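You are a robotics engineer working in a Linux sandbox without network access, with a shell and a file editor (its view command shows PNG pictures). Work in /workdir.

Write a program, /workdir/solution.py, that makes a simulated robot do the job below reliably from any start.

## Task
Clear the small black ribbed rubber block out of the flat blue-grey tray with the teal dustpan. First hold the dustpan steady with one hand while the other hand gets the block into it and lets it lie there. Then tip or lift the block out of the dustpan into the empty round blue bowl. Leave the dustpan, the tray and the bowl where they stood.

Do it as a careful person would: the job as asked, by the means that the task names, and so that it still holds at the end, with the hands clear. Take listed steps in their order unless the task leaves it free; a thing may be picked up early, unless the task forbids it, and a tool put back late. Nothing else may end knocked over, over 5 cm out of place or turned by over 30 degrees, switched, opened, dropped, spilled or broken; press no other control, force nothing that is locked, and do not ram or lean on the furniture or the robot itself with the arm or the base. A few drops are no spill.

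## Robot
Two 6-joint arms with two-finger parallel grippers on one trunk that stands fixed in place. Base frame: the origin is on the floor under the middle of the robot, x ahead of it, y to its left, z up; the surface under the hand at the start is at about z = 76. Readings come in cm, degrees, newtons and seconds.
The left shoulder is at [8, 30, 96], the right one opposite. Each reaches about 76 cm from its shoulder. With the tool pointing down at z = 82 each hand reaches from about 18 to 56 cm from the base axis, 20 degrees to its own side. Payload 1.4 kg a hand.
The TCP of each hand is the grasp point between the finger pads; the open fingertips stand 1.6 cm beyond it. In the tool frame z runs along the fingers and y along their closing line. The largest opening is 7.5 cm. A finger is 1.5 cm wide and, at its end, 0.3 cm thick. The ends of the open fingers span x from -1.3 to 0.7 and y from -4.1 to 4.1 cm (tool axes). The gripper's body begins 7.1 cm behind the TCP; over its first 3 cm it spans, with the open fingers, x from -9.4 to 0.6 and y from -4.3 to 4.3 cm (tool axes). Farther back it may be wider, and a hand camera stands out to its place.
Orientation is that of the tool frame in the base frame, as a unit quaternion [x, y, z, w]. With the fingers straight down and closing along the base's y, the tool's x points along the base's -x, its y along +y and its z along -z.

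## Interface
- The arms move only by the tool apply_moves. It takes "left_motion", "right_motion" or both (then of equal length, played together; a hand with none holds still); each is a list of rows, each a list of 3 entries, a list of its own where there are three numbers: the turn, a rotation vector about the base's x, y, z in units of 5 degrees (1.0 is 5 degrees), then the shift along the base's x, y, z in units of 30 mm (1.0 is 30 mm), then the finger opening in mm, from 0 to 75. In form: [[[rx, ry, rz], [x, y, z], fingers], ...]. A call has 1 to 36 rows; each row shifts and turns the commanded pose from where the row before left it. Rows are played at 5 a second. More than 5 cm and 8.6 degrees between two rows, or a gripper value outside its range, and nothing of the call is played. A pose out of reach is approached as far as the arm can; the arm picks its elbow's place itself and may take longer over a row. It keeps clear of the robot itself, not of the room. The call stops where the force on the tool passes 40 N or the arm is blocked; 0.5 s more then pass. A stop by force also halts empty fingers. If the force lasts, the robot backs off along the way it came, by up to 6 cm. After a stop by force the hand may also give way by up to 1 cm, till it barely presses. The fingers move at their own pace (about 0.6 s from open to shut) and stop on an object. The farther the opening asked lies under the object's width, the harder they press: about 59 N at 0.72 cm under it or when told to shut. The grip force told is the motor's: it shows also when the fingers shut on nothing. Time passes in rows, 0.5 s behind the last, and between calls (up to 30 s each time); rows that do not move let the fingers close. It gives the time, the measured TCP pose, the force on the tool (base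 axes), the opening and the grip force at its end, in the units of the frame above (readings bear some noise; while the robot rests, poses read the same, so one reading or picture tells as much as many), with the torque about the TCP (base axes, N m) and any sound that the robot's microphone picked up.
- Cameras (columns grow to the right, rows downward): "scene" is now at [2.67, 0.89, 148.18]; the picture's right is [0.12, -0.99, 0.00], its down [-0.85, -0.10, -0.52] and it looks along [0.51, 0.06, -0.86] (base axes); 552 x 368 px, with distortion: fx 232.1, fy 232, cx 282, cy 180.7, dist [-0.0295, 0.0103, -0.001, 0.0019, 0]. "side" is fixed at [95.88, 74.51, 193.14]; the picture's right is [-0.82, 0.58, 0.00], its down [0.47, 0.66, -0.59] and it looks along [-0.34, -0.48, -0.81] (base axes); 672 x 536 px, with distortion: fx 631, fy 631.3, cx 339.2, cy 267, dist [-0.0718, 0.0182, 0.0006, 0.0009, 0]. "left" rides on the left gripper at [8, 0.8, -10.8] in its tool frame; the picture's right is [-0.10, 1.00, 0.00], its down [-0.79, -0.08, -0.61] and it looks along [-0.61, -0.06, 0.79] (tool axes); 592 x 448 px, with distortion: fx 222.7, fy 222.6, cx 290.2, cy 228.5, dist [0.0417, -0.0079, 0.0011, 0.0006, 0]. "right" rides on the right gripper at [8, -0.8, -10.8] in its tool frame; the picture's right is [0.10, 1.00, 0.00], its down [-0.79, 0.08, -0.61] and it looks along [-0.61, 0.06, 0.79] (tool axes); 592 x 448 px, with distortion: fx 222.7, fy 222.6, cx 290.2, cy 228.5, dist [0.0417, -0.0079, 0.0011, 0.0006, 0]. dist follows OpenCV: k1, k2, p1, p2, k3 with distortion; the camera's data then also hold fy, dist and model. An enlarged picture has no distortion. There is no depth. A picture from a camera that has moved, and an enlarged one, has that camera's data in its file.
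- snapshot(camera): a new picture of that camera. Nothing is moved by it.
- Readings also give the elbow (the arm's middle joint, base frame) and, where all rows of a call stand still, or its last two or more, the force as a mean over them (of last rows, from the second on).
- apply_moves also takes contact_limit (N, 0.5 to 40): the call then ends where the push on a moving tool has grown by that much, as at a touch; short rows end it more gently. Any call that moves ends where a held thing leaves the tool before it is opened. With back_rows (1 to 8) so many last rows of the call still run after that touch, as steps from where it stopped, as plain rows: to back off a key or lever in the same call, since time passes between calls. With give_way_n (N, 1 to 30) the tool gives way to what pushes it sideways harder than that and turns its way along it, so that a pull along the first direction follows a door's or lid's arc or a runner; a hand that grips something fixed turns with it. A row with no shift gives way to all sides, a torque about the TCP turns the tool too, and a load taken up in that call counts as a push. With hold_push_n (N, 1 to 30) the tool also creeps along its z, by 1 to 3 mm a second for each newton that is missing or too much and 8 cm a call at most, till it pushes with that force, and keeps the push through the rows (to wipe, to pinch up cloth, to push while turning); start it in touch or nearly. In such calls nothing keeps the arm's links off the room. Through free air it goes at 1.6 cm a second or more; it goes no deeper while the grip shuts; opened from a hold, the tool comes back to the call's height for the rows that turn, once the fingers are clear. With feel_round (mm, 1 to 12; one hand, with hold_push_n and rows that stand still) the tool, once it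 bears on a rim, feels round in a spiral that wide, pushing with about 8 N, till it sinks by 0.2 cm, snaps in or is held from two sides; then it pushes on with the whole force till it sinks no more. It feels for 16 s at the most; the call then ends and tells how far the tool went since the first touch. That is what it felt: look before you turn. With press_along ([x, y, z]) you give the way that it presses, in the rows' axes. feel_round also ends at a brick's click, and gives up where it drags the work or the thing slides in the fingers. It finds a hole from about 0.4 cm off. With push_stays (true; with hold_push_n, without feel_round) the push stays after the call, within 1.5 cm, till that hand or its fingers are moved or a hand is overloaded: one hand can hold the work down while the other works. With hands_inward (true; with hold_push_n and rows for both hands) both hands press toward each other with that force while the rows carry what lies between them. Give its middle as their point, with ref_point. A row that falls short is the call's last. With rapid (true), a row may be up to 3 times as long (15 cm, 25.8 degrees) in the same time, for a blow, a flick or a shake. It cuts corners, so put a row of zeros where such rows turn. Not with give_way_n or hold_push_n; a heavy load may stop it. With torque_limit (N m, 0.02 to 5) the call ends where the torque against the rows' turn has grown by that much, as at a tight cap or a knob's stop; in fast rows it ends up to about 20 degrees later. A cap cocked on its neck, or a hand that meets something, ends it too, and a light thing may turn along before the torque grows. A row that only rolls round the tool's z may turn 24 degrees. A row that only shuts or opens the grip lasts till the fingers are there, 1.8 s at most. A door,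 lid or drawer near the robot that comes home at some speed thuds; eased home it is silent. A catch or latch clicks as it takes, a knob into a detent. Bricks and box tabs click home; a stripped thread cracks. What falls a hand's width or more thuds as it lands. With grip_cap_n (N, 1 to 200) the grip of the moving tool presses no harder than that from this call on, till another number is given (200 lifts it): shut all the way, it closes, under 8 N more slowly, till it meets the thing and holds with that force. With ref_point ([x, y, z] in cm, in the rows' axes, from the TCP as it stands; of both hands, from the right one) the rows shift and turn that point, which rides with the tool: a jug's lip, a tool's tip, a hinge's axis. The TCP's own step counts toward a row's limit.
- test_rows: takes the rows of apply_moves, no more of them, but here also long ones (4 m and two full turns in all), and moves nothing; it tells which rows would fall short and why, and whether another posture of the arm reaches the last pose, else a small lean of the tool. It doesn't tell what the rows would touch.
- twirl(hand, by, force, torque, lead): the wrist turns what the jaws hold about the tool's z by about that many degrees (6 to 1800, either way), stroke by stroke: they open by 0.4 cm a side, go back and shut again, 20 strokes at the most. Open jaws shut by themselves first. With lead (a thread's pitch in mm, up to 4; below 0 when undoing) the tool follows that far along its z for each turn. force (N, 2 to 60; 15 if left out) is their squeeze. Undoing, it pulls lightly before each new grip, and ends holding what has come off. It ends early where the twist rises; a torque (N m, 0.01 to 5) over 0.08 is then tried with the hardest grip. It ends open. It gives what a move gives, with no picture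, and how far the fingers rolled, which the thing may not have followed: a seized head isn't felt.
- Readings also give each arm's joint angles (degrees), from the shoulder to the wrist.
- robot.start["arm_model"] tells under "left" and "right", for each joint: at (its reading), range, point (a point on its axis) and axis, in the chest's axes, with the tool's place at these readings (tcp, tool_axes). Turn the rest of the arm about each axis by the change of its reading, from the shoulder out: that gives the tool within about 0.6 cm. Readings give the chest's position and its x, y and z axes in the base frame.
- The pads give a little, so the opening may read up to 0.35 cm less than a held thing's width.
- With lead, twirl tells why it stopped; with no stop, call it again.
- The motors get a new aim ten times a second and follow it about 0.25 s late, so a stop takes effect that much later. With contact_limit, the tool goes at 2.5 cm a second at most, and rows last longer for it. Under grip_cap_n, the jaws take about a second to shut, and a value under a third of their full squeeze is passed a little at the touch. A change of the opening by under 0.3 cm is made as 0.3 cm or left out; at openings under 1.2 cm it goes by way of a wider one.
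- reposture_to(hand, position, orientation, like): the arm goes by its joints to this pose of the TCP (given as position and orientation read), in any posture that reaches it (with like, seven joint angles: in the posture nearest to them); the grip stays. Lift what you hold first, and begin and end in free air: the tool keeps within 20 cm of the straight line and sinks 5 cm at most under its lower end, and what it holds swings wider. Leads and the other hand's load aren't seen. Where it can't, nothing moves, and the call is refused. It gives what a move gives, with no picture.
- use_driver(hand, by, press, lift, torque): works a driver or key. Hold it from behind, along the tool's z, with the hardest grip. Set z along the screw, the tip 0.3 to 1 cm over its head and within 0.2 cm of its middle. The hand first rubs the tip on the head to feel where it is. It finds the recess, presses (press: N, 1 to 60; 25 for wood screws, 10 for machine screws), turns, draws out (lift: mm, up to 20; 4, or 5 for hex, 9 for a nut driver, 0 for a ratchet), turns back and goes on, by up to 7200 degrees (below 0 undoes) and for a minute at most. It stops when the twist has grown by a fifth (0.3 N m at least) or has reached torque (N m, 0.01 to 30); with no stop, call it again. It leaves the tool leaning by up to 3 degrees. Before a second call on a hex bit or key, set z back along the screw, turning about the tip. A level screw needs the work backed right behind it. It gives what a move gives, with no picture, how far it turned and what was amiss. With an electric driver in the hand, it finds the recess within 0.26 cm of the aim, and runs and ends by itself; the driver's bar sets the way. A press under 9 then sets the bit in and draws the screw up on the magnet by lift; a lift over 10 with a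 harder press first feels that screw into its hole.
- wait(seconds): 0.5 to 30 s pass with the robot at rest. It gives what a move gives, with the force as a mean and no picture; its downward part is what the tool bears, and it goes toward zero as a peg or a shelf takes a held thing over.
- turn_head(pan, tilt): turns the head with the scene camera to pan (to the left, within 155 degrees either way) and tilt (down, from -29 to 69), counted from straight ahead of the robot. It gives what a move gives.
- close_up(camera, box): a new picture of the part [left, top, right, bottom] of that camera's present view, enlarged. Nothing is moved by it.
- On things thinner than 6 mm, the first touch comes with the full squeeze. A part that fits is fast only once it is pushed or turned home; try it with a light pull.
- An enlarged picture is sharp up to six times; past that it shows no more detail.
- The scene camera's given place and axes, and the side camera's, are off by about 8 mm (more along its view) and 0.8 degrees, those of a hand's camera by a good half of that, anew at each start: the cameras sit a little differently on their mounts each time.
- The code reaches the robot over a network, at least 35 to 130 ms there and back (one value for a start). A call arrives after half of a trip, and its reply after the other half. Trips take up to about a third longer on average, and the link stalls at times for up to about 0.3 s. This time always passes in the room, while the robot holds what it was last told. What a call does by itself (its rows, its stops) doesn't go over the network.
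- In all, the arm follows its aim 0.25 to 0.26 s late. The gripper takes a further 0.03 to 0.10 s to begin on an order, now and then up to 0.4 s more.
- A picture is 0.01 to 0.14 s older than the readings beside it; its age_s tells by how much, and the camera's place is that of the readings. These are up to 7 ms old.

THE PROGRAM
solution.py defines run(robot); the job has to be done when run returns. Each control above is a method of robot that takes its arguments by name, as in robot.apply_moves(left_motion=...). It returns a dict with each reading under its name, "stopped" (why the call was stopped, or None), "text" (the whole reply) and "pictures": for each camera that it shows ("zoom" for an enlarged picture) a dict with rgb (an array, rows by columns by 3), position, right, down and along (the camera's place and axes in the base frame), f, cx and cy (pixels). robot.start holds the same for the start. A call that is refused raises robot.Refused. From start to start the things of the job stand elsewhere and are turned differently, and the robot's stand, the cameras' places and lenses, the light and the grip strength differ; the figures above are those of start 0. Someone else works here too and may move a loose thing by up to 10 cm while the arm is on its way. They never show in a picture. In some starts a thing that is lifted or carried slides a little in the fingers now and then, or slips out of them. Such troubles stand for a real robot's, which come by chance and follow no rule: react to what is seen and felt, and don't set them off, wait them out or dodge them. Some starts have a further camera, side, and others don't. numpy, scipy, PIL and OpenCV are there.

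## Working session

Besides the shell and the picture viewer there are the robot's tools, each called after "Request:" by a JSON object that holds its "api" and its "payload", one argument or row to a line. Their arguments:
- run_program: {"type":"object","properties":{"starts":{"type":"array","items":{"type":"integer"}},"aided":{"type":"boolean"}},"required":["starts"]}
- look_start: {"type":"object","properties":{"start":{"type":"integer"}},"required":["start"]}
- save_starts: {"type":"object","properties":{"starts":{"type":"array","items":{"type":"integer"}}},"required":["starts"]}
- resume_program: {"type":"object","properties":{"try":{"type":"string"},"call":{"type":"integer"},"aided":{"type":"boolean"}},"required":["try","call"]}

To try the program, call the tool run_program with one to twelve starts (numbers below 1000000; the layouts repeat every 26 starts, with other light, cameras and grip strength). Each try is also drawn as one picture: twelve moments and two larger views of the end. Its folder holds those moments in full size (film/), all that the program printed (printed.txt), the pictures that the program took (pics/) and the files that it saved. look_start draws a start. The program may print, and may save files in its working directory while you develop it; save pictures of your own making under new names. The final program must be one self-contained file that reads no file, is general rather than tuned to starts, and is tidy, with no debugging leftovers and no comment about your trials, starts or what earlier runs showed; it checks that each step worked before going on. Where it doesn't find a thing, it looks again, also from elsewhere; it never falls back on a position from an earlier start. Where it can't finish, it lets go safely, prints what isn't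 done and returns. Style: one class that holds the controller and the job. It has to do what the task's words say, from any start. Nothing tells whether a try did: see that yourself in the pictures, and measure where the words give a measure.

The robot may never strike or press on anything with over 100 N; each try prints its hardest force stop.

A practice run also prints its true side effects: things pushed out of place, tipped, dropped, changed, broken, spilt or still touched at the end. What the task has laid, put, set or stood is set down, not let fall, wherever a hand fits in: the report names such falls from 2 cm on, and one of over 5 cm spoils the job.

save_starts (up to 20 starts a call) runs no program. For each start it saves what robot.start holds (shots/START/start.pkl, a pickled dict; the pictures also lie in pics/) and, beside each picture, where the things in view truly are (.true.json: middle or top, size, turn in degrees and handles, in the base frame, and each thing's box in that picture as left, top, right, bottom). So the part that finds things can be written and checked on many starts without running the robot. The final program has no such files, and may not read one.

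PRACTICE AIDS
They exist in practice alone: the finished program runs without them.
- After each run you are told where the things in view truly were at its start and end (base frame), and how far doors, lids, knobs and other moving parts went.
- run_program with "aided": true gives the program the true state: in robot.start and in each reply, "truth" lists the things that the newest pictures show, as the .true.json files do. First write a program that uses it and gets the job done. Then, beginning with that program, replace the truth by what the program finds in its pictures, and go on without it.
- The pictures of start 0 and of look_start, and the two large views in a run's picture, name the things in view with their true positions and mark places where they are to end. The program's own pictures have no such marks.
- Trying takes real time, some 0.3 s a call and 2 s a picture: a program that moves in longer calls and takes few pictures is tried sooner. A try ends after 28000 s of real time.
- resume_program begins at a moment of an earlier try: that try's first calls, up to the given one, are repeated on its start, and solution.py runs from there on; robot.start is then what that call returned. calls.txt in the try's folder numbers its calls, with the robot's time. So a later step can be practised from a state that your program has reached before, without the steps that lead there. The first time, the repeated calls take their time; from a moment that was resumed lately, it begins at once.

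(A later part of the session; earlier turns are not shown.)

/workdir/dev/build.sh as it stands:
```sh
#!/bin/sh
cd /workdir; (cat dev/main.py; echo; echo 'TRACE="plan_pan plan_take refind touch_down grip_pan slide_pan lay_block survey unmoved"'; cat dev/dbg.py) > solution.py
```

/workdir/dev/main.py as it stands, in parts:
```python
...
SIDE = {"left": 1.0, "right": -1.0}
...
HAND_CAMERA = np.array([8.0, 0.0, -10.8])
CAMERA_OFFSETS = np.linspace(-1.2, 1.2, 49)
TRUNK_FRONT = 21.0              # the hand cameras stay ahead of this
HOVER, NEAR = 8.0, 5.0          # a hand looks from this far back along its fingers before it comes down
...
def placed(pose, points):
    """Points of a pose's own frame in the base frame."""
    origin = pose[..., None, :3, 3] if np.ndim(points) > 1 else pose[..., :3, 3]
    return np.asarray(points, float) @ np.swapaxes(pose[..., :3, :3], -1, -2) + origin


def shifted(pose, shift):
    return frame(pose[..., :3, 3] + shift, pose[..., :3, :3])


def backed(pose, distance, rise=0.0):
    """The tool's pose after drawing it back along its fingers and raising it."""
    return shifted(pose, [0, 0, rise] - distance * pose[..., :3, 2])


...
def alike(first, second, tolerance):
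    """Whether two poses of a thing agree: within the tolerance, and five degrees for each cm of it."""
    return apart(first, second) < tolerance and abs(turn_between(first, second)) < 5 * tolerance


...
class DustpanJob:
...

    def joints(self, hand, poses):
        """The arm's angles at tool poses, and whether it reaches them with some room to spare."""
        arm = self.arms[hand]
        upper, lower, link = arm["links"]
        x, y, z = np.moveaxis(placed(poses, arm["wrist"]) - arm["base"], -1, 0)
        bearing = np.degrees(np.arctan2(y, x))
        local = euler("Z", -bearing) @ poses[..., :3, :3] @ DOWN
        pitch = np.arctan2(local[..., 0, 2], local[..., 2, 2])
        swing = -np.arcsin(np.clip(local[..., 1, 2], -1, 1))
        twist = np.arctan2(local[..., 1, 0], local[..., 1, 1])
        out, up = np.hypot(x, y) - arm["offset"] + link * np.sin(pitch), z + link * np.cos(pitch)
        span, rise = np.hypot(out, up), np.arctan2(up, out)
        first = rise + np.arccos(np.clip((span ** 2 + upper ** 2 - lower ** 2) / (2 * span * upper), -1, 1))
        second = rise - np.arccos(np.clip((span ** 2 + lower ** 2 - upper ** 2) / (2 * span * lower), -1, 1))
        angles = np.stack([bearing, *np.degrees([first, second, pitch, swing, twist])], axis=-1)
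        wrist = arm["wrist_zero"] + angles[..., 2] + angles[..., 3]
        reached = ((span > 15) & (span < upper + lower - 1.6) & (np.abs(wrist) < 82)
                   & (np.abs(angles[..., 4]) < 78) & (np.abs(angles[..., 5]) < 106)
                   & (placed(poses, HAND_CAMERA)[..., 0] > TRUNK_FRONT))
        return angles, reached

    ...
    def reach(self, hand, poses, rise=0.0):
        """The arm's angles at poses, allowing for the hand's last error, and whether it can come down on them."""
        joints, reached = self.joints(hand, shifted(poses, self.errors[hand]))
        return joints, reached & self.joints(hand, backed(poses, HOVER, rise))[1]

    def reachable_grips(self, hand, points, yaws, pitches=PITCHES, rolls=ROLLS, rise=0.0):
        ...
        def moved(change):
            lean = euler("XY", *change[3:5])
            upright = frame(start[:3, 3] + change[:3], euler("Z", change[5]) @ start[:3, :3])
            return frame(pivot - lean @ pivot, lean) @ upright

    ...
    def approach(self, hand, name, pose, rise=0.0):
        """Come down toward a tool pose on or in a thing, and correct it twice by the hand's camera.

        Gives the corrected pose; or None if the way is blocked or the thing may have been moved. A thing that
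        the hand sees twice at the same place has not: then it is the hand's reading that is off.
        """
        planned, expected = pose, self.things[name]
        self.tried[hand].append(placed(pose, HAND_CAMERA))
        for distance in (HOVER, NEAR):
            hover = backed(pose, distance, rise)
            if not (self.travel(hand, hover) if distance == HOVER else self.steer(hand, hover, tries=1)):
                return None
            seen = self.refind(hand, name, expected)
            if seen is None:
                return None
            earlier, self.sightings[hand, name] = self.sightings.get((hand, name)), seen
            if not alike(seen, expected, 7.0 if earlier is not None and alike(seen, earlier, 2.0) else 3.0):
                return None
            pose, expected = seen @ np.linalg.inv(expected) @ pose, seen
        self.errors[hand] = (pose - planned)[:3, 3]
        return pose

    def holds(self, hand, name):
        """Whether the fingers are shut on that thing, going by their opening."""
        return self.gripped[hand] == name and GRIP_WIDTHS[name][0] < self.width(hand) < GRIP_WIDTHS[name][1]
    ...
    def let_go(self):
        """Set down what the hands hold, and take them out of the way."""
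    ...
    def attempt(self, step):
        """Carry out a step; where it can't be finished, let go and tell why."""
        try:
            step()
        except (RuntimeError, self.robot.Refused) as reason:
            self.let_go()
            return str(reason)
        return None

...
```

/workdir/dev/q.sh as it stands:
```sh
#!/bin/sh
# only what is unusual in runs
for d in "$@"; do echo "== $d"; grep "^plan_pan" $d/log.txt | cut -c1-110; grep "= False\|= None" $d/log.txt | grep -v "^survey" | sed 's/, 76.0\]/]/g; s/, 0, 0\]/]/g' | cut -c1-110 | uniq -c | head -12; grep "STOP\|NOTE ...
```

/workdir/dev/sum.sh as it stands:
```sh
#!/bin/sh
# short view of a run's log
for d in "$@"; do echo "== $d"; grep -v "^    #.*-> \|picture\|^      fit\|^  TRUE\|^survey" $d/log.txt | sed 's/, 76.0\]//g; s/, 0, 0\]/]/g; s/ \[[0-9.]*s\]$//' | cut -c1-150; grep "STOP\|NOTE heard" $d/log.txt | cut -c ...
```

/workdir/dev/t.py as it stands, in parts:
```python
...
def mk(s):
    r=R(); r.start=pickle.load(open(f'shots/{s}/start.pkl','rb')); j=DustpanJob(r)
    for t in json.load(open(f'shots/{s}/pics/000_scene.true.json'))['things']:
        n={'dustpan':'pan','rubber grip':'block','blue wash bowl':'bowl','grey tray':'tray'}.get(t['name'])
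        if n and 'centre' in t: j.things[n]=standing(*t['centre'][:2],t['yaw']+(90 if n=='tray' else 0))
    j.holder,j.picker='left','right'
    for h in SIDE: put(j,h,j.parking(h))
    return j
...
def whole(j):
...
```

```bash
cd /workdir; python - <<'E'
p='dev/main.py'; s=open(p).read()
def rep(a,b):
    global s
    assert s.count(a)==1,(s.count(a),a); s=s.replace(a,b)
rep('''TRUNK_FRONT = 21.0              # the hand cameras stay ahead of this''','''TRUNK_FRONT = 18.0              # the hand cameras stay ahead of this''')
rep('''    def joints(self, hand, poses):
        """The arm's angles at tool poses, and whether it reaches them with some room to spare."""''','''    def joints(self, hand, poses, spare=1.0):
        """The arm's angles at tool poses, and whether it reaches them with this share of the usual room to spare."""''')
rep('''        reached = ((span > 15) & (span < upper + lower - 1.6) & (np.abs(wrist) < 82)
                   & (np.abs(angles[..., 4]) < 78) & (np.abs(angles[..., 5]) < 106)
                   & (placed(poses, HAND_CAMERA)[..., 0] > TRUNK_FRONT))''','''        reached = ((span > 15) & (span < upper + lower - 1.6 * spare) & (np.abs(wrist) < 88 - 6 * spare)
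                   & (np.abs(angles[..., 4]) < 88 - 10 * spare) & (np.abs(angles[..., 5]) < 118 - 12 * spare)
                   & (placed(poses, HAND_CAMERA)[..., 0] > TRUNK_FRONT + 3 * spare))''')
rep('''        joints, reached = self.joints(hand, shifted(poses, self.errors[hand]))
        return joints, reached & self.joints(hand, backed(poses, HOVER, rise))[1]
''','''        corrected = shifted(poses, self.errors[hand])
        joints, reached = self.joints(hand, corrected)
        reached &= self.joints(hand, backed(corrected, NEAR, rise))[1]
        return joints, reached & self.joints(hand, backed(poses, HOVER, rise))[1]
''')
rep('''        Gives the corrected pose; or None if the way is blocked or the thing may have been moved. A thing that
        the hand sees twice at the same place has not: then it is the hand's reading that is off.
''','''        Gives the corrected pose; or None if that is out of reach, the way is blocked or the thing may have been
        moved. A thing that the hand sees twice at the same place has not: then it is the hand's reading that is off.
''')
rep('''            earlier, self.sightings[hand, name] = self.sightings.get((hand, name)), seen
            if not alike(seen, expected, 7.0 if earlier is not None and alike(seen, earlier, 2.0) else 3.0):
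                return None
            pose, expected = seen @ np.linalg.inv(expected) @ pose, seen
        self.errors[hand] = (pose - planned)[:3, 3]
        return pose
''','''            earlier, self.sightings[hand, name] = self.sightings.get((hand, name)), seen
            trusted = alike(seen, expected, 7.0 if earlier is not None and alike(seen, earlier, 2.0) else 3.0)
            pose, expected = seen @ np.linalg.inv(expected) @ pose, seen
            if trusted or alike(seen, self.things[name], 4.5):
                self.errors[hand] = (pose - planned)[:3, 3]
            if not (trusted and self.joints(hand, np.array([pose, backed(pose, NEAR, rise)]), spare=0.3)[1].all()):
                return None
        return pose
''')
rep('''        except (RuntimeError, self.robot.Refused) as reason:
            self.let_go()
''','''        except (RuntimeError, self.robot.Refused) as reason:
            self.let_go()
            self.errors = {hand: error / 2 for hand, error in self.errors.items()}
''')
open(p,'w').write(s)
E
cat > dev/t2.py <<'E'
import sys; sys.path.insert(0,'dev')
from t import *
from multiprocessing import Pool
def f(a):
    s,e=a
    j=mk(s); j.errors={h:np.array(e,float)*[1,SIDE[h],1] for h in SIDE}
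    import io,contextlib
    b=io.StringIO()
    try:
        with contextlib.redirect_stdout(b): whole(j)
    except Exception as x: return f'{s} {e} FAIL {x!r}'
    return f'{s} {e} '+b.getvalue().strip()
if __name__=='__main__':
    E=eval(sys.argv[1])
    with Pool(4) as p:
        for r in p.imap(f,[(s,e) for e in E for s in range(26)]): print(r)
E
nproc; time python dev/t2.py "[(0,0,0),(3.5,1,0)]" | cut -c1-230
```

```text
2
0 (0, 0, 0) (c3.3 [40, -3] y0 p-10 r4 t44) [-6.8  4. ] [ 6. -5.] 120 (c2.9 [49, -25] y-90 p10 r0 t-87) 4.6 (c2.1 [51, -4] y300 p10 r8 t-82) (c4.1 [51, -4] y-60 p-25 r4 t-23) 4.6 (c2.7 [54, 27] y15 p-25 r0 t18) 18.4/28.3s
1 (0, 0, 0) (c2.3 [35, -3] y0 p-15 r4 t49) [0. 0.] [ 6. -5.] 120 (c3.1 [44, -25] y-90 p10 r0 t-87) 4.6 (c2.3 [53, -8] y300 p10 r8 t-77) (c6.5 [53, -8] y-60 p-30 r8 t-22) 4.6 (c2.9 [52, 29] y330 p-25 r4 t-28) 14.5/24.6s
2 (0, 0, 0) (c4.9 [40, -8] y0 p-10 r-4 t46) [-6.8  6. ] [ 6.  -2.5] 120 (c1.9 [49, -30] y-90 p10 r0 t-81) 4.6 (c1.1 [51, -4] y290 p10 r4 t-92) (c4.1 [51, -4] y-70 p-20 r12 t-33) 4.6 (c2.0 [53, 24] y330 p-10 r4 t-21) 18.0/25.9s
3 (0, 0, 0) (c3.8 [48, -8] y0 p-30 r-8 t42) [-10.2   6. ] [ 3.  -2.5] 20 (c2.4 [54, -30] y-90 p-10 r0 t-89) 4.6 (c1.9 [50, -4] y20 p-10 r16 t-7) (c3.8 [50, -4] y20 p-15 r-12 t57) 4.6 (c1.6 [55, 24] y60 p-10 r-4 t65) 12.9/18.1s
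4 (0, 0, 0) (c3.3 [40, -3] y0 p-10 r4 t44) [-6.8  4. ] [ 6. -5.] 120 (c2.9 [49, -25] y-90 p10 r0 t-87) 4.6 (c2.1 [51, -4] y300 p10 r8 t-82) (c4.1 [51, -4] y-60 p-25 r4 t-23) 4.6 (c2.7 [54, 28] y345 p-25 r4 t-12) 17.5/26.9s
5 (0, 0, 0) (c3.3 [40, -3] y0 p-10 r4 t44) [-6.8  4. ] [ 6. -5.] 120 (c2.9 [49, -25] y-90 p10 r0 t-87) 4.6 (c2.1 [51, -4] y300 p10 r8 t-82) (c3.6 [51, -4] y-60 p-25 r4 t-23) 4.6 (c3.0 [48, 32] y345 p-25 r0 t-17) 23.4/32.2s
6 (0, 0, 0) (c4.5 [48, -8] y0 p-25 r-12 t42) [-11.5   2. ] [4.5 2.5] 100 (c2.3 [54, -30] y-90 p20 r0 t-78) 4.6 (c1.0 [50, -4] y280 p20 r0 t-101) (c3.4 [50, -4] y-80 p-20 r8 t-42) 4.6 (c1.9 [53, 26] y315 p-10 r4 t-38) 11.7/18.6s
7 (0, 0, 0) (c3.3 [40, -3] y0 p-10 r4 t44) [-6.8  4. ] [ 6. -5.] 120 (c2.9 [49, -25] y-90 p10 r0 t-87) 4.6 (c2.1 [51, -4] y300 p10 r8 t-82) (c3.5 [51, -4] y-60 p-25 r4 t-23) 4.6 (c3.2 [51, 29] y345 p-25 r0 t-13) 17.2/26.6s
8 (0, 0, 0) (c1.6 [50, -3] y0 p-30 r0 t36) [-11.4   4. ] [ 3.  -2.5] 20 (c4.9 [59, -25] y90 p-20 r-8 t87) 4.6 (c3.9 [54, -2] y20 p-20 r20 t-12) (c5.7 [54, -2] y20 p-25 r-8 t54) 4.6 (c2.8 [53, 28] y15 p-25 r-4 t17) 6.6/13.9s
9 (0, 0, 0) (c4.9 [40, -8] y0 p-10 r-4 t46) [-6.8  6. ] [ 6.  -2.5] 120 (c1.9 [49, -30] y-90 p10 r0 t-80) 4.6 (c1.1 [51, -4] y290 p10 r4 t-92) (c4.1 [51, -4] y-70 p-20 r12 t-33) 4.6 (c2.0 [51, 24] y315 p-10 r4 t-35) 20.7/28.2s
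10 (0, 0, 0) (c2.8 [45, -3] y0 p-15 r0 t40) [-10.6   2. ] [ 6.  -2.5] 120 (c2.9 [54, -25] y-90 p10 r0 t-87) 4.6 (c2.1 [53, -4] y290 p10 r8 t-92) (c4.0 [53, -4] y-70 p-25 r8 t-34) 4.6 (c3.3 [51, 29] y330 p-25 r4 t-29) 11.2/17.2s
11 (0, 0, 0) (c2.5 [45, -4] y8 p-15 r-8 t48) [-10.2   0. ] [ 4.5 -2.5] 120 (c2.9 [49, -30] y-90 p10 r0 t-81) 4.6 (c2.2 [52, -4] y300 p10 r8 t-81) (c4.0 [52, -4] y-60 p-25 r4 t-23) 4.6 (c3.0 [50, 28] y345 p-25 r4 t-13) 11.8/18.9s
12 (0, 0, 0) (c5.5 [45, -8] y0 p-10 r-24 t42) [-12.2   4. ] [3.  2.5] 100 (c1.8 [54, -30] y-90 p10 r0 t-81) 4.6 (c0.9 [48, -2] y290 p15 r0 t-95) (c2.2 [48, -2] y-70 p-15 r4 t-32) 4.6 (c1.2 [51, 27] y345 p-5 r0 t-10) 10.6/15.9s
13 (0, 0, 0) (c2.3 [35, 2] y0 p-15 r4 t44) [0. 0.] [ 4.5 -5. ] 100 (c4.2 [44, -20] y-90 p0 r0 t-99) 4.6 (c3.3 [52, -3] y290 p5 r8 t-95) (c3.6 [52, -3] y-70 p-25 r4 t-34) 4.6 (c3.3 [46, 37] y345 p-20 r0 t-25) 9.8/16.8s
14 (0, 0, 0) (c4.8 [40, -8] y0 p-10 r-4 t46) [-6.8  6. ] [ 6.  -2.5] 120 (c1.9 [49, -30] y-90 p10 r0 t-81) 4.6 (c1.1 [51, -4] y290 p10 r4 t-92) (c4.3 [51, -4] y-70 p-25 r8 t-33) 4.6 (c2.7 [59, 28] y330 p-25 r0 t-27) 17.5/24.7s
15 (0, 0, 0) (c3.0 [40, -3] y0 p-10 r4 t44) [-6.8  0. ] [ 6. -5.] 120 (c2.4 [49, -25] y-90 p10 r0 t-87) 4.6 (c1.6 [51, -8] y300 p10 r4 t-77) (c5.0 [51, -8] y-60 p-30 r4 t-20) 4.6 (c2.8 [52, 27] y330 p-25 r0 t-26) 12.0/19.5s
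16 (0, 0, 0) (c4.9 [40, -8] y0 p-10 r-4 t46) [-6.8  6. ] [ 6.  -2.5] 120 (c1.9 [49, -30] y-90 p10 r0 t-81) 4.6 (c1.1 [51, -4] y290 p10 r4 t-92) (c3.8 [51, -4] y-70 p-25 r8 t-33) 4.6 (c3.0 [50, 26] y345 p-25 r4 t-10) 17.4/24.5s
17 (0, 0, 0) (c2.3 [35, -3] y0 p-15 r4 t49) [0. 0.] [ 6. -5.] 120 (c3.0 [44, -25] y-90 p10 r0 t-87) 4.6 (c2.3 [53, -8] y300 p10 r8 t-77) (c6.5 [53, -8] y-60 p-30 r8 t-22) 4.6 (c2.9 [47, 25] y0 p-25 r4 t7) 8.8/16.0s
18 (0, 0, 0) (c4.9 [40, -8] y0 p-10 r-4 t46) [-6.8  6. ] [ 6.  -2.5] 120 (c1.9 [49, -30] y-90 p10 r0 t-81) 4.6 (c1.1 [51, -4] y290 p10 r4 t-92) (c4.3 [51, -4] y-70 p-25 r8 t-33) 4.6 (c2.7 [58, 25] y315 p-25 r0 t-39) 16.1/22.5s
19 (0, 0, 0) (c3.3 [40, -3] y0 p-10 r4 t44) [-6.8  4. ] [ 6. -5.] 120 (c2.9 [49, -25] y-90 p10 r0 t-87) 4.6 (c2.1 [51, -4] y300 p10 r8 t-82) (c3.6 [51, -4] y-60 p-25 r4 t-23) 4.6 (c3.0 [47, 34] y0 p-25 r0 t-5) 19.7/27.1s
20 (0, 0, 0) (c3.4 [40, -3] y0 p-10 r4 t43) [-6.8  4. ] [ 6. -5.] 120 (c2.9 [49, -25] y-90 p10 r0 t-87) 4.6 (c2.1 [51, -4] y300 p10 r8 t-82) (c3.6 [51, -4] y-60 p-25 r4 t-23) 4.6 (c3.3 [48, 31] y0 p-20 r0 t-1) 19.4/26.6s
21 (0, 0, 0) (c7.4 [48, -8] y0 p-15 r-24 t42) [-13.   2.] [3.  2.5] 100 (c2.1 [54, -30] y-90 p10 r0 t-81) 4.6 (c1.2 [47, -4] y280 p15 r-8 t-103) (c2.6 [47, -4] y-80 p-15 r4 t-40) 4.6 (c1.2 [50, 26] y330 p-5 r0 t-24) 12.2/18.1s
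22 (0, 0, 0) (c3.7 [45, -8] y0 p-15 r-12 t43) [-10.2   4. ] [ 3.  -2.5] 20 (c2.2 [54, -30] y-90 p-10 r0 t-89) 4.6 (c1.7 [50, -6] y20 p-10 r16 t-5) (c5.7 [50, -6] y20 p-20 r-12 t60) 4.6 (c3.0 [55, 20] y30 p-20 r-12 t41) 8.5/15.0s
23 (0, 0, 0) (c3.3 [40, -3] y0 p-10 r4 t44) [-6.8  4. ] [ 6. -5.] 120 (c2.9 [49, -25] y-90 p10 r0 t-87) 4.6 (c2.1 [51, -4] y300 p10 r8 t-82) (c4.0 [51, -4] y-60 p-25 r4 t-23) 4.6 (c2.7 [60, 29] y345 p-25 r0 t-14) 19.6/28.8s
24 (0, 0, 0) (c10.9 [58, 8] y8 p-40 r0 t29) [-13.8   4. ] [6. 0.] 160 (c1.2 [54, -30] y-90 p-5 r0 t-87) 4.6 (c0.6 [49, -1] y330 p-5 r8 t-60) (c2.4 [49, -1] y-30 p-20 r0 t6) 4.6 (c1.9 [54, 30] y15 p-10 r-4 t13) 2.9/8.8s
25 (0, 0, 0) (c3.8 [48, -8] y0 p-30 r-8 t42) [-10.2   6. ] [3.  2.5] 100 (c2.7 [54, -30] y-90 p20 r0 t-78) 4.6 (c1.4 [50, 0] y280 p20 r0 t-105) (c3.9 [50, 0] y-80 p-20 r0 t-46) 4.6 (c2.9 [61, 24] y345 p-25 r0 t-9) 7.3/15.1s
0 (3.5, 1, 0) (c4.5 [40, -3] y0 p-10 r0 t39) [-6.8  6. ] [ 3. -5.] 60 (c4.5 [49, -25] y90 p-20 r0 t88) 4.6 (c3.6 [48, -2] y50 p-25 r16 t19) (c6.0 [48, -2] y50 p5 r-16 t78) 4.6 (c2.3 [59, 25] y105 p5 r-12 t104) 14.9/22.6s
1 (3.5, 1, 0) (c2.3 [35, -3] y0 p-15 r4 t45) [0. 4.] [ 3.  -2.5] 20 (c6.9 [44, -25] y-90 p-10 r0 t-94) 4.6 (c6.3 [50, -2] y10 p-15 r32 t-20) (c5.1 [50, -2] y10 p-25 r-4 t42) 4.6 (c2.7 [52, 25] y30 p-25 r0 t35) 20.2/28.2s
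2 (3.5, 1, 0) (c9.4 [43, -8] y0 p-10 r-24 t40) [-10.2   0. ] [4.5 2.5] 100 (c2.1 [49, -30] y-90 p10 r0 t-80) 4.6 (c1.2 [46, -6] y280 p15 r-4 t-99) (c3.9 [46, -6] y-80 p-25 r4 t-42) 4.6 (c2.9 [49, 26] y330 p-25 r0 t-26) 17.4/26.5s
3 (3.5, 1, 0) (c4.0 [48, -8] y0 p-30 r-12 t40) [-10.2   6. ] [ 3.  -2.5] 20 (c3.0 [54, -30] y-90 p-20 r4 t-91) 4.6 (c1.6 [50, -4] y30 p-20 r12 t3) (c7.4 [50, -4] y30 p-15 r-16 t64) 4.6 (c2.3 [55, 23] y60 p-5 r-12 t63) 7.8/13.3s
4 (3.5, 1, 0) (c9.9 [43, -3] y0 p-10 r-24 t36) [-10.2   2. ] [4.5 2.5] 100 (c2.6 [49, -25] y-90 p20 r0 t-82) 4.6 (c1.3 [46, 2] y280 p20 r0 t-105) (c3.3 [46, 2] y-80 p-15 r4 t-47) 4.6 (c2.9 [56, 28] y300 p-5 r12 t-55) 17.9/26.9s
5 (3.5, 1, 0) (c4.5 [40, -3] y0 p-10 r0 t39) [-6.8  6. ] [ 3. -5.] 60 (c4.5 [49, -25] y90 p-20 r0 t88) 4.6 (c3.6 [48, -2] y50 p-25 r16 t19) (c4.3 [48, -2] y50 p5 r-16 t78) 4.6 (c1.0 [51, 28] y90 p0 r-4 t86) 18.7/25.7s
6 (3.5, 1, 0) (c4.9 [48, -8] y0 p-25 r-16 t40) [-11.5   2. ] [3.  2.5] 100 (c3.0 [54, -30] y-90 p15 r8 t-79) 4.6 (c1.5 [49, -4] y280 p20 r0 t-99) (c5.2 [49, -4] y-80 p-30 r0 t-45) 4.6 (c2.9 [49, 28] y330 p-25 r0 t-29) 8.5/15.5s
7 (3.5, 1, 0) (c10.1 [43, -3] y0 p-10 r-24 t36) [-10.2   4. ] [ 3. -5.] 0 (c1.7 [49, -25] y-90 p0 r0 t-90) 4.6 (c1.3 [45, -4] y10 p-5 r12 t-17) (c3.5 [45, -4] y10 p-15 r-8 t47) 4.6 (c2.2 [51, 27] y45 p-5 r-4 t45) 16.6/23.2s
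8 (3.5, 1, 0) (c1.8 [50, -3] y0 p-30 r-8 t34) [-11.4   4. ] [ 3.  -2.5] 20 (c7.1 [59, -25] y90 p-25 r-16 t90) 4.6 (c4.4 [54, -2] y30 p-30 r8 t-0) (c9.2 [54, -2] y30 p-25 r-16 t62) 3.4000000000000004 (c3.0 [53, 28] y15 p-25 r-4 t16
9 (3.5, 1, 0) (c2.0 [40, -8] y0 p-20 r-4 t44) [-3.4  6. ] [ 3.  -2.5] 20 (c4.4 [49, -30] y-90 p-20 r0 t-91) 4.6 (c3.5 [52, -4] y20 p-20 r24 t-7) (c7.2 [52, -4] y20 p-15 r-20 t54) 4.6 (c1.6 [49, 24] y15 p-5 r0 t20) 19.5/26.0s
10 (3.5, 1, 0) (c3.8 [45, -3] y0 p-15 r-8 t36) [-10.6   4. ] [ 3.  -2.5] 20 (c4.0 [54, -25] y90 p-20 r-4 t88) 4.6 (c3.0 [50, -2] y20 p-20 r20 t-11) (c4.5 [50, -2] y20 p-15 r-12 t52) 4.6 (c1.8 [54, 26] y75 p-5 r-8 t75) 6.5/11.2s
11 (3.5, 1, 0) (c3.2 [45, -4] y8 p-15 r-12 t44) [-10.2   4. ] [ 3.  -2.5] 20 (c4.6 [49, -30] y-90 p-20 r0 t-91) 4.6 (c3.8 [50, 0] y30 p-25 r20 t-3) (c4.9 [50, 0] y30 p-5 r-20 t58) 4.6 (c1.3 [54, 27] y105 p0 r-4 t103) 7.8/14.1s
12 (3.5, 1, 0) (c5.9 [45, -8] y0 p-10 r-24 t39) [-12.2   2. ] [3.  2.5] 100 (c2.2 [54, -30] y-90 p10 r8 t-81) 4.6 (c1.0 [48, -4] y280 p10 r0 t-102) (c4.6 [48, -4] y-80 p-25 r4 t-44) 4.6 (c3.1 [48, 26] y345 p-25 r4 t-12) 7.2/14.0s
13 (3.5, 1, 0) (c2.3 [35, 2] y0 p-15 r4 t40) [0. 0.] [ 3. -5.] 80 (c6.6 [44, -20] y90 p-30 r0 t84) 4.6 (c5.1 [50, -2] y70 p-40 r12 t37) (c4.5 [50, -2] y70 p5 r-12 t97) 4.6 (c0.8 [49, 34] y60 p0 r-4 t49) 14.5/19.4s
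14 (3.5, 1, 0) (c5.1 [40, -8] y0 p-10 r-12 t42) [-6.8  2. ] [6.  2.5] 100 (c3.1 [49, -30] y-90 p20 r0 t-76) 4.6 (c1.9 [51, -4] y280 p20 r8 t-98) (c5.4 [51, -4] y-80 p-30 r8 t-47) 4.6 (c3.1 [59, 28] y330 p-25 r8 t-29) 12.9/19.1s
15 (3.5, 1, 0) (c10.1 [43, -3] y0 p-10 r-24 t36) [-10.2   4. ] [ 3. -5.] 0 (c1.7 [49, -25] y-90 p0 r0 t-90) 4.6 (c1.3 [45, -4] y10 p-5 r12 t-17) (c3.7 [45, -4] y10 p-15 r-8 t47) 4.6 (c2.9 [54, 25] y60 p-5 r-8 t61) 10.6/15.9s
16 (3.5, 1, 0) (c2.0 [40, -8] y0 p-20 r-4 t44) [-3.4  6. ] [ 3.  -2.5] 20 (c4.4 [49, -30] y-90 p-20 r0 t-91) 4.6 (c3.6 [52, -4] y20 p-20 r24 t-7) (c8.1 [52, -4] y20 p-30 r-12 t55) 3.4000000000000004 (c3.0 [49, 24] y15 p-25 r-4 t21
17 (3.5, 1, 0) (c4.4 [35, -3] y0 p-5 r4 t43) [-3.4  2. ] [ 3. -5.] 100 (c5.1 [44, -25] y-90 p10 r0 t-86) 4.6 (c4.2 [47, -6] y280 p10 r-4 t-99) (c4.9 [47, -6] y-80 p-25 r4 t-42) 4.6 (c3.0 [48, 27] y345 p-25 r0 t-12) 11.6/19.8s
18 (3.5, 1, 0) (c5.1 [40, -8] y0 p-10 r-12 t42) [-6.8  2. ] [6.  2.5] 100 (c3.0 [49, -30] y-90 p20 r0 t-76) 4.6 (c1.9 [51, -4] y280 p20 r8 t-98) (c5.1 [51, -4] y-80 p-30 r8 t-47) 4.6 (c3.0 [57, 23] y345 p-25 r4 t-9) 12.4/18.1s
19 (3.5, 1, 0) (c4.5 [40, -3] y0 p-10 r0 t39) [-6.8  6. ] [ 3. -5.] 60 (c4.5 [49, -25] y90 p-20 r0 t88) 4.6 (c3.6 [48, -2] y50 p-25 r16 t19) (c3.4 [48, -2] y50 p0 r-12 t79) 4.6 (c0.6 [50, 31] y60 p0 r-4 t53) 12.7/18.1s
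20 (3.5, 1, 0) (c4.5 [40, -3] y0 p-10 r0 t39) [-6.8  6. ] [ 3. -5.] 60 (c4.5 [49, -25] y90 p-20 r0 t88) 4.6 (c3.6 [48, -2] y50 p-25 r16 t19) (c3.6 [48, -2] y50 p0 r-12 t79) 4.6 (c0.7 [52, 29] y90 p0 r-4 t85) 12.5/17.5s
21 (3.5, 1, 0) (c2.5 [45, -8] y0 p-20 r-16 t41) [-8.7  2. ] [3.  2.5] 100 (c2.9 [54, -30] y-90 p10 r8 t-81) 4.6 (c1.5 [52, -4] y280 p15 r8 t-99) (c7.4 [52, -4] y-80 p-35 r4 t-46) 4.6 (c3.9 [47, 27] y0 p-30 r0 t3) 4.7/9.8s
22 (3.5, 1, 0) (c3.8 [45, -8] y0 p-15 r-24 t41) [-10.2   0. ] [3.  2.5] 100 (c2.1 [54, -30] y-90 p10 r8 t-81) 4.6 (c0.7 [50, -6] y280 p10 r4 t-99) (c7.0 [50, -6] y-80 p-35 r0 t-43) 4.6 (c3.4 [56, 22] y345 p-25 r0 t-7) 4.1/10.3s
23 (3.5, 1, 0) (c4.5 [40, -3] y0 p-10 r0 t39) [-6.8  6. ] [ 3. -5.] 60 (c4.5 [49, -25] y90 p-20 r0 t88) 4.6 (c3.6 [48, -2] y50 p-25 r16 t19) (c7.4 [48, -2] y230 p-20 r12 t-99) 4.6 (c3.5 [60, 29] y330 p-25 r8 t-30) 10.2/12.9s
24 (3.5, 1, 0) (c10.9 [58, 8] y8 p-40 r0 t27) [-13.8   4. ] [6.  2.5] 160 (c1.7 [54, -30] y-90 p-10 r4 t-88) 4.6 (c0.7 [49, -2] y330 p-10 r12 t-58) (c3.8 [49, -2] y-30 p-25 r0 t4) 4.6 (c2.8 [49, 31] y15 p-25 r0 t12) 2.1/6.0s
25 (3.5, 1, 0) (c3.9 [45, -8] y0 p-15 r-24 t41) [-10.2   2. ] [3. 5.] 100 (c2.9 [54, -30] y-90 p10 r8 t-81) 4.6 (c1.4 [50, -1] y280 p15 r8 t-103) (c6.1 [50, -1] y-80 p-30 r0 t-48) 4.6 (c3.7 [61, 24] y345 p-35 r0 t-10) 2.9/5.4s
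real	4m16.605s
user	8m22.163s
sys	0m4.087s
```

```bash
cd /workdir; sh dev/build.sh
```

```text
(no output)
```

Request:
{"api": "run_program", "payload": {
  "starts": [2010,8,24,1]
}}

```text
start 2010: the program ran to its end; ended at 200 s after 141 calls; force stops 0; side effects: none; picture: runs/024_start2010/film.png
truly, at the start (base frame, cm): dustpan middle [62.2, -3.0, 79.2], turned 0.0 degrees; rubber grip middle [59.0, -25.0, 77.2], turned -90.0 degrees; dustpan top [66.0, -3.0, 76.5], turned 0.0 degrees; blue wash bowl middle [56.5, 27.8, 80.6], turned 33.0 degrees; grey tray middle [65.0, -29.0, 77.1], turned -90.0 degrees; right bench drawer middle [64.8, -39.0, 63.3], slid to 0.0 (shut 0.0, open 31.0); left bench drawer middle [64.8, 23.0, 63.3], slid to 0.0 (shut 0.0, open 31.0)
truly, at the end (base frame, cm): dustpan middle [61.9, -3.0, 79.2], turned -1.0 degrees; rubber grip middle [57.2, 24.9, 77.2], turned 14.0 degrees; dustpan top [65.7, -3.1, 76.5], turned -1.0 degrees; blue wash bowl middle [61.9, 25.5, 80.6], turned 34.0 degrees; grey tray middle [65.5, -29.1, 77.1], turned -90.0 degrees
truly, parts that move: right bench drawer slides from 0 (shut) to 310 (open) mm: 0 at the start, 0 to 0 on the way, 0 at the end; left bench drawer slides from 0 (shut) to 310 (open) mm: 0 at the start, 0 to 0 on the way, 0 at the end; kitchen scale tare button slides from 0 (shut) to 2 (open) mm: -0 at the start, -0 to -0 on the way, -0 at the end

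start 8: the program ran to its end; ended at 134 s after 105 calls; force stops 0; side effects: none; picture: runs/024_start8/film.png
truly, at the start (base frame, cm): dustpan middle [62.2, -3.0, 79.2], turned 0.0 degrees; rubber grip middle [59.0, -25.0, 77.2], turned -90.0 degrees; dustpan top [66.0, -3.0, 76.5], turned 0.0 degrees; blue wash bowl middle [56.5, 27.8, 80.6], turned 33.0 degrees; grey tray middle [65.0, -29.0, 77.1], turned -90.0 degrees; left bench drawer middle [64.8, 23.0, 63.3], slid to 0.0 (shut 0.0, open 31.0); right bench drawer middle [64.8, -39.0, 63.3], slid to 0.0 (shut 0.0, open 31.0)
truly, at the end (base frame, cm): dustpan middle [62.3, -2.5, 79.2], turned 0.0 degrees; rubber grip middle [55.9, 26.1, 77.2], turned -138.0 degrees; dustpan top [66.0, -2.5, 76.5], turned 0.0 degrees; blue wash bowl middle [56.6, 27.8, 80.6], turned 33.0 degrees; grey tray middle [65.4, -29.0, 77.1], turned -90.0 degrees
truly, parts that move: left bench drawer slides from 0 (shut) to 310 (open) mm: 0 at the start, 0 to 0 on the way, 0 at the end; right bench drawer slides from 0 (shut) to 310 (open) mm: 0 at the start, 0 to 0 on the way, 0 at the end; kitchen scale tare button slides from 0 (shut) to 2 (open) mm: -0 at the start, -0 to -0 on the way, -0 at the end

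start 24: the program ran to its end; ended at 137 s after 103 calls; force stops 0; side effects: none; picture: runs/024_start24/film.png
truly, at the start (base frame, cm): dustpan middle [68.4, -3.0, 79.2], turned -172.0 degrees; rubber grip middle [54.0, -30.0, 77.2], turned -90.0 degrees; dustpan top [64.7, -3.5, 76.5], turned -172.0 degrees; blue wash bowl middle [52.3, 30.9, 80.6], turned -79.0 degrees; grey tray middle [60.0, -34.0, 77.1], turned -90.0 degrees; left bench drawer middle [59.8, 18.0, 63.3], slid to 0.0 (shut 0.0, open 31.0); right bench drawer middle [59.8, -44.0, 63.3], slid to 0.0 (shut 0.0, open 31.0)
truly, at the end (base frame, cm): dustpan middle [68.1, -3.6, 79.2], turned -174.0 degrees; rubber grip middle [53.1, 31.6, 77.2], turned -16.0 degrees; dustpan top [64.3, -4.0, 76.5], turned -174.0 degrees; blue wash bowl middle [52.3, 30.9, 80.6], turned -79.0 degrees; grey tray middle [59.9, -34.0, 77.1], turned -90.0 degrees
truly, parts that move: left bench drawer slides from 0 (shut) to 310 (open) mm: 0 at the start, 0 to 0 on the way, 0 at the end; right bench drawer slides from 0 (shut) to 310 (open) mm: 0 at the start, 0 to 0 on the way, 0 at the end; kitchen scale tare button slides from 0 (shut) to 2 (open) mm: -0 at the start, -0 to -0 on the way, -0 at the end

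start 1: the program ran to its end; ended at 107 s after 88 calls; force stops 0; side effects: none; picture: runs/024_start1/film.png
truly, at the start (base frame, cm): dustpan middle [47.2, -3.0, 79.2], turned 0.0 degrees; rubber grip middle [44.0, -25.0, 77.2], turned -90.0 degrees; dustpan top [51.0, -3.0, 76.5], turned 0.0 degrees; blue wash bowl middle [54.3, 26.8, 80.6], turned 71.0 degrees; grey tray middle [50.0, -29.0, 77.1], turned -90.0 degrees; left bench drawer middle [49.8, 23.0, 63.3], slid to 0.0 (shut 0.0, open 31.0); right bench drawer middle [49.8, -39.0, 63.3], slid to 0.0 (shut 0.0, open 31.0); sponge middle [70.0, 53.0, 77.6]
truly, at the end (base frame, cm): dustpan middle [47.5, -3.0, 79.2], turned 0.0 degrees; rubber grip middle [51.6, 28.0, 77.2], turned -16.0 degrees; dustpan top [51.3, -3.0, 76.5], turned 0.0 degrees; blue wash bowl middle [55.7, 26.7, 80.6], turned 70.0 degrees; grey tray middle [50.3, -28.7, 77.1], turned -90.0 degrees; right bench drawer middle [49.8, -39.0, 63.3], slid to 0.0 (shut 0.0, open 31.0); left bench drawer middle [49.8, 23.0, 63.3], slid to 0.0 (shut 0.0, open 31.0)
truly, parts that move: left bench drawer slides from 0 (shut) to 310 (open) mm: 0 at the start, 0 to 0 on the way, 0 at the end; right bench drawer slides from 0 (shut) to 310 (open) mm: 0 at the start, 0 to 0 on the way, 0 at the end; kitchen scale tare button slides from 0 (shut) to 2 (open) mm: -0 at the start, -0 to -0 on the way, -0 at the end
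```

```bash
cd /workdir; cp dev/main.py solution.py; sh dev/sum.sh runs/024_start2010 | head -90; sh dev/q.sh runs/024_start8 runs/024_start24 runs/024_start1
```

```text
== runs/024_start2010
  things {'pan': '[60.5, -2.4@[-1]', 'bowl': '[55.2, 27.6@[90]', 'tray': '[62.9, -27.7@[179]', 'block': '[56.9, -23.7@[86]'}
plan_pan() = (G(c1.7 [48.5, -2.2, 80.8] y-1 p-25 r0) [-11.1, 4.0, 0.0] [3.0, -2.5, 1.3] 20)
refind(left pan [60.5, -2.4@[-1]) = [63.2, -0.7, 74.8]@[2, 2, 2]
grip_pan(G(c1.7 [48.5, -2.2, 80.8] y-1 p-25 r0)) = False
  things {'pan': '[60.6, -2.4@[-1]', 'bowl': '[59.6, 25.4@[14]', 'tray': '[62.9, -27.7@[179]', 'block': '[56.9, -23.6@[86]'}
plan_pan() = (G(c3.1 [51.7, -2.2, 80.5] y-1 p-40 r0) [-10.9, 2.0, 0.0] [3.0, -2.5, 1.3] 20)
refind(left pan [60.6, -2.4@[-1]) = [63.4, -0.9, 74.7]@[2, 3, 2]
refind(left pan [63.4, -0.9, 74.7]@[2, 3, 2]) = [63.9, -1.1, 74.7]@[2, 3, 2]
refind(left pan [63.9, -1.1, 74.7]@[2, 3, 2]) = [64.0, -1.3, 74.9]@[2, 3, 2]
grip_pan(G(c3.1 [51.7, -2.2, 80.5] y-1 p-40 r0)) = True
unmoved((bowl tray)) = True
slide_pan([-10.9, 2.0, 0.0]) = True
plan_take(right (pan . [20, 10, 30, 200, 190, 210] 0.00)) = (G(c4.8 [56.9, -23.6, 77.3] y86 p-15 r-4) 4.60)
refind(right block [56.9, -23.6@[86]) = [60.3, -25.0, 77.0]@[90]
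  things {'tray': '[62.9, -27.7@[179]', 'block': '[56.9, -23.7@[87]'}
plan_take(right (pan . [20, 10, 30, 200, 190, 210] 0.00)) = (G(c8.1 [56.9, -23.7, 77.3] y267 p-10 r12) 4.60)
refind(right block [56.9, -23.7@[87]) = [59.8, -24.4, 76.9]@[87]
refind(right block [59.8, -24.4, 76.9]@[87]) = [59.6, -24.3, 77.5]@[88]
touch_down(right [59.4, -23.8, 79.5]@[86, 10, 168]) = True
plan_lay G(c4.9 [52.7, -2.8, 77.3] y10 p-15 r28)
refind(right pan [49.8, -0.2@[-1]) = [53.1, 0.6, 76.9]@[0, -2, 3]
lay_block(right (pan . [20, 10, 30, 200, 190, 210] 0.00)) = False
  things {'tray': '[63.4, -27.8@[179]'}
plan_lay G(c8.1 [52.7, -2.8, 77.3] y10 p-20 r28)
refind(right pan [49.8, -0.2@[-1]) = [51.9, 0.4, 77.1]@[0, -4, 3]
refind(right pan [51.9, 0.4, 77.1]@[0, -4, 3]) = [51.7, -0.0, 77.3]@[0, -4, 4]
touch_down(right [54.1, -3.1, 79.1]@[-179, 22, 146]) = True
refind(right block [54.6, -2.6@[10]) = [57.2, -1.0, 77.3]@[10]
lay_block(right (pan . [20, 10, 30, 200, 190, 210] 0.00)) = True
  things {'pan': '[49.9, 0.0@[-1]', 'bowl': '[59.6, 25.4@[14]', 'tray': '[63.4, -27.8@[179]', 'block': '[54.5, -1.4@[6]'}
plan_take(left (bowl . . 7.00)) = (G(c9.9 [53.3, -1.5, 77.3] y6 p-20 r-20) 4.60)
refind(left block [54.5, -1.4@[6]) = [56.5, -0.8, 74.7]@[9]
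refind(left block [56.5, -0.8, 74.7]@[9]) = [56.9, -0.9, 74.8]@[13]
touch_down(left [55.2, -1.1, 76.7]@[-160, 19, -159]) = True
  things {'pan': '[50.1, -0.0@[-1]', 'bowl': '[59.6, 25.4@[14]', 'block': '[55.1, -2.9@[10]'}
plan_take(left (bowl . . 7.00)) = (G(c8.2 [55.1, -2.9, 77.3] y10 p-35 r-8) 4.60)
refind(left block [55.1, -2.9@[10]) = [57.5, -1.9, 75.1]@[8]
refind(left block [57.5, -1.9, 75.1]@[8]) = [58.5, -2.1, 75.6]@[11]
touch_down(left [57.8, -2.1, 77.4]@[-163, 35, -170]) = True
plan_lay G(c3.5 [56.5, 24.6, 77.5] y15 p-25 r0)
refind(left bowl [59.6, 25.4@[14]) = [60.5, 26.7, 74.6]@[14, 4, 2]
refind(left bowl [60.5, 26.7, 74.6]@[14, 4, 2]) = [60.9, 26.5, 74.6]@[14, 4, 2]
unmoved((bowl)) = True
touch_down(left [57.4, 25.5, 77.0]@[-166, 21, 177]) = True
unmoved((bowl)) = True
refind(left block [58.0, 25.7@[15]) = [58.3, 25.9, 74.9]@[16]
lay_block(left (bowl . . 7.00)) = True
  things {'pan': '[50.3, -0.1@[-1]', 'bowl': '[60.3, 25.3@[95]', 'tray': '[63.4, -27.8@[179]'}
refind(left pan [50.3, -0.1@[-1]) = [53.0, 1.9, 75.0]@[1, 2, 2]
grip_pan(G(c1.6 [38.3, 0.1, 80.8] y-1 p-30 r0)) = False
  things {'pan': '[50.3, -0.1@[-1]', 'bowl': '[60.3, 25.3@[104]', 'tray': '[63.4, -27.8@[179]'}
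refind(left pan [50.3, -0.1@[-1]) = [53.3, 1.6, 75.0]@[1, 2, 2]
refind(left pan [53.3, 1.6, 75.0]@[1, 2, 2]) = [53.4, 1.4, 74.9]@[2, 2, 3]
refind(left pan [53.4, 1.4, 74.9]@[2, 2, 3]) = [53.5, 1.0, 75.1]@[1, 2, 3]
grip_pan(G(c3.2 [41.5, 0.0, 80.5] y-1 p-45 r0)) = True
unmoved((bowl tray)) = True
slide_pan([10.3, -2.3, 0.0] 0.07) = True
  things {'pan': '[60.2, -2.3@[-2]', 'bowl': '[60.3, 25.3@[14]', 'tray': '[63.4, -27.8@[179]'}
== runs/024_start8
plan_pan() = (G(c1.6 [50.4, -2.6, 80.8] y0 p-30 r0) [-11.9, 4.0, 0.0] [3.0, -2.5, 1.3] 20) [2.1s]
== runs/024_start24
plan_pan() = (G(c11.0 [59.1, 7.6, 77.8] y8 p-40 r0) [-14.2, 2.0, 0.0] [6.0, 2.5, 1.3] 140) [1.2s]
== runs/024_start1
plan_pan() = (G(c2.3 [34.9, -3.6, 80.8] y-0 p-15 r4) [0.0, 0.0, 0.0] [6.0, -5.0, 1.3] 120) [4.8s]
```

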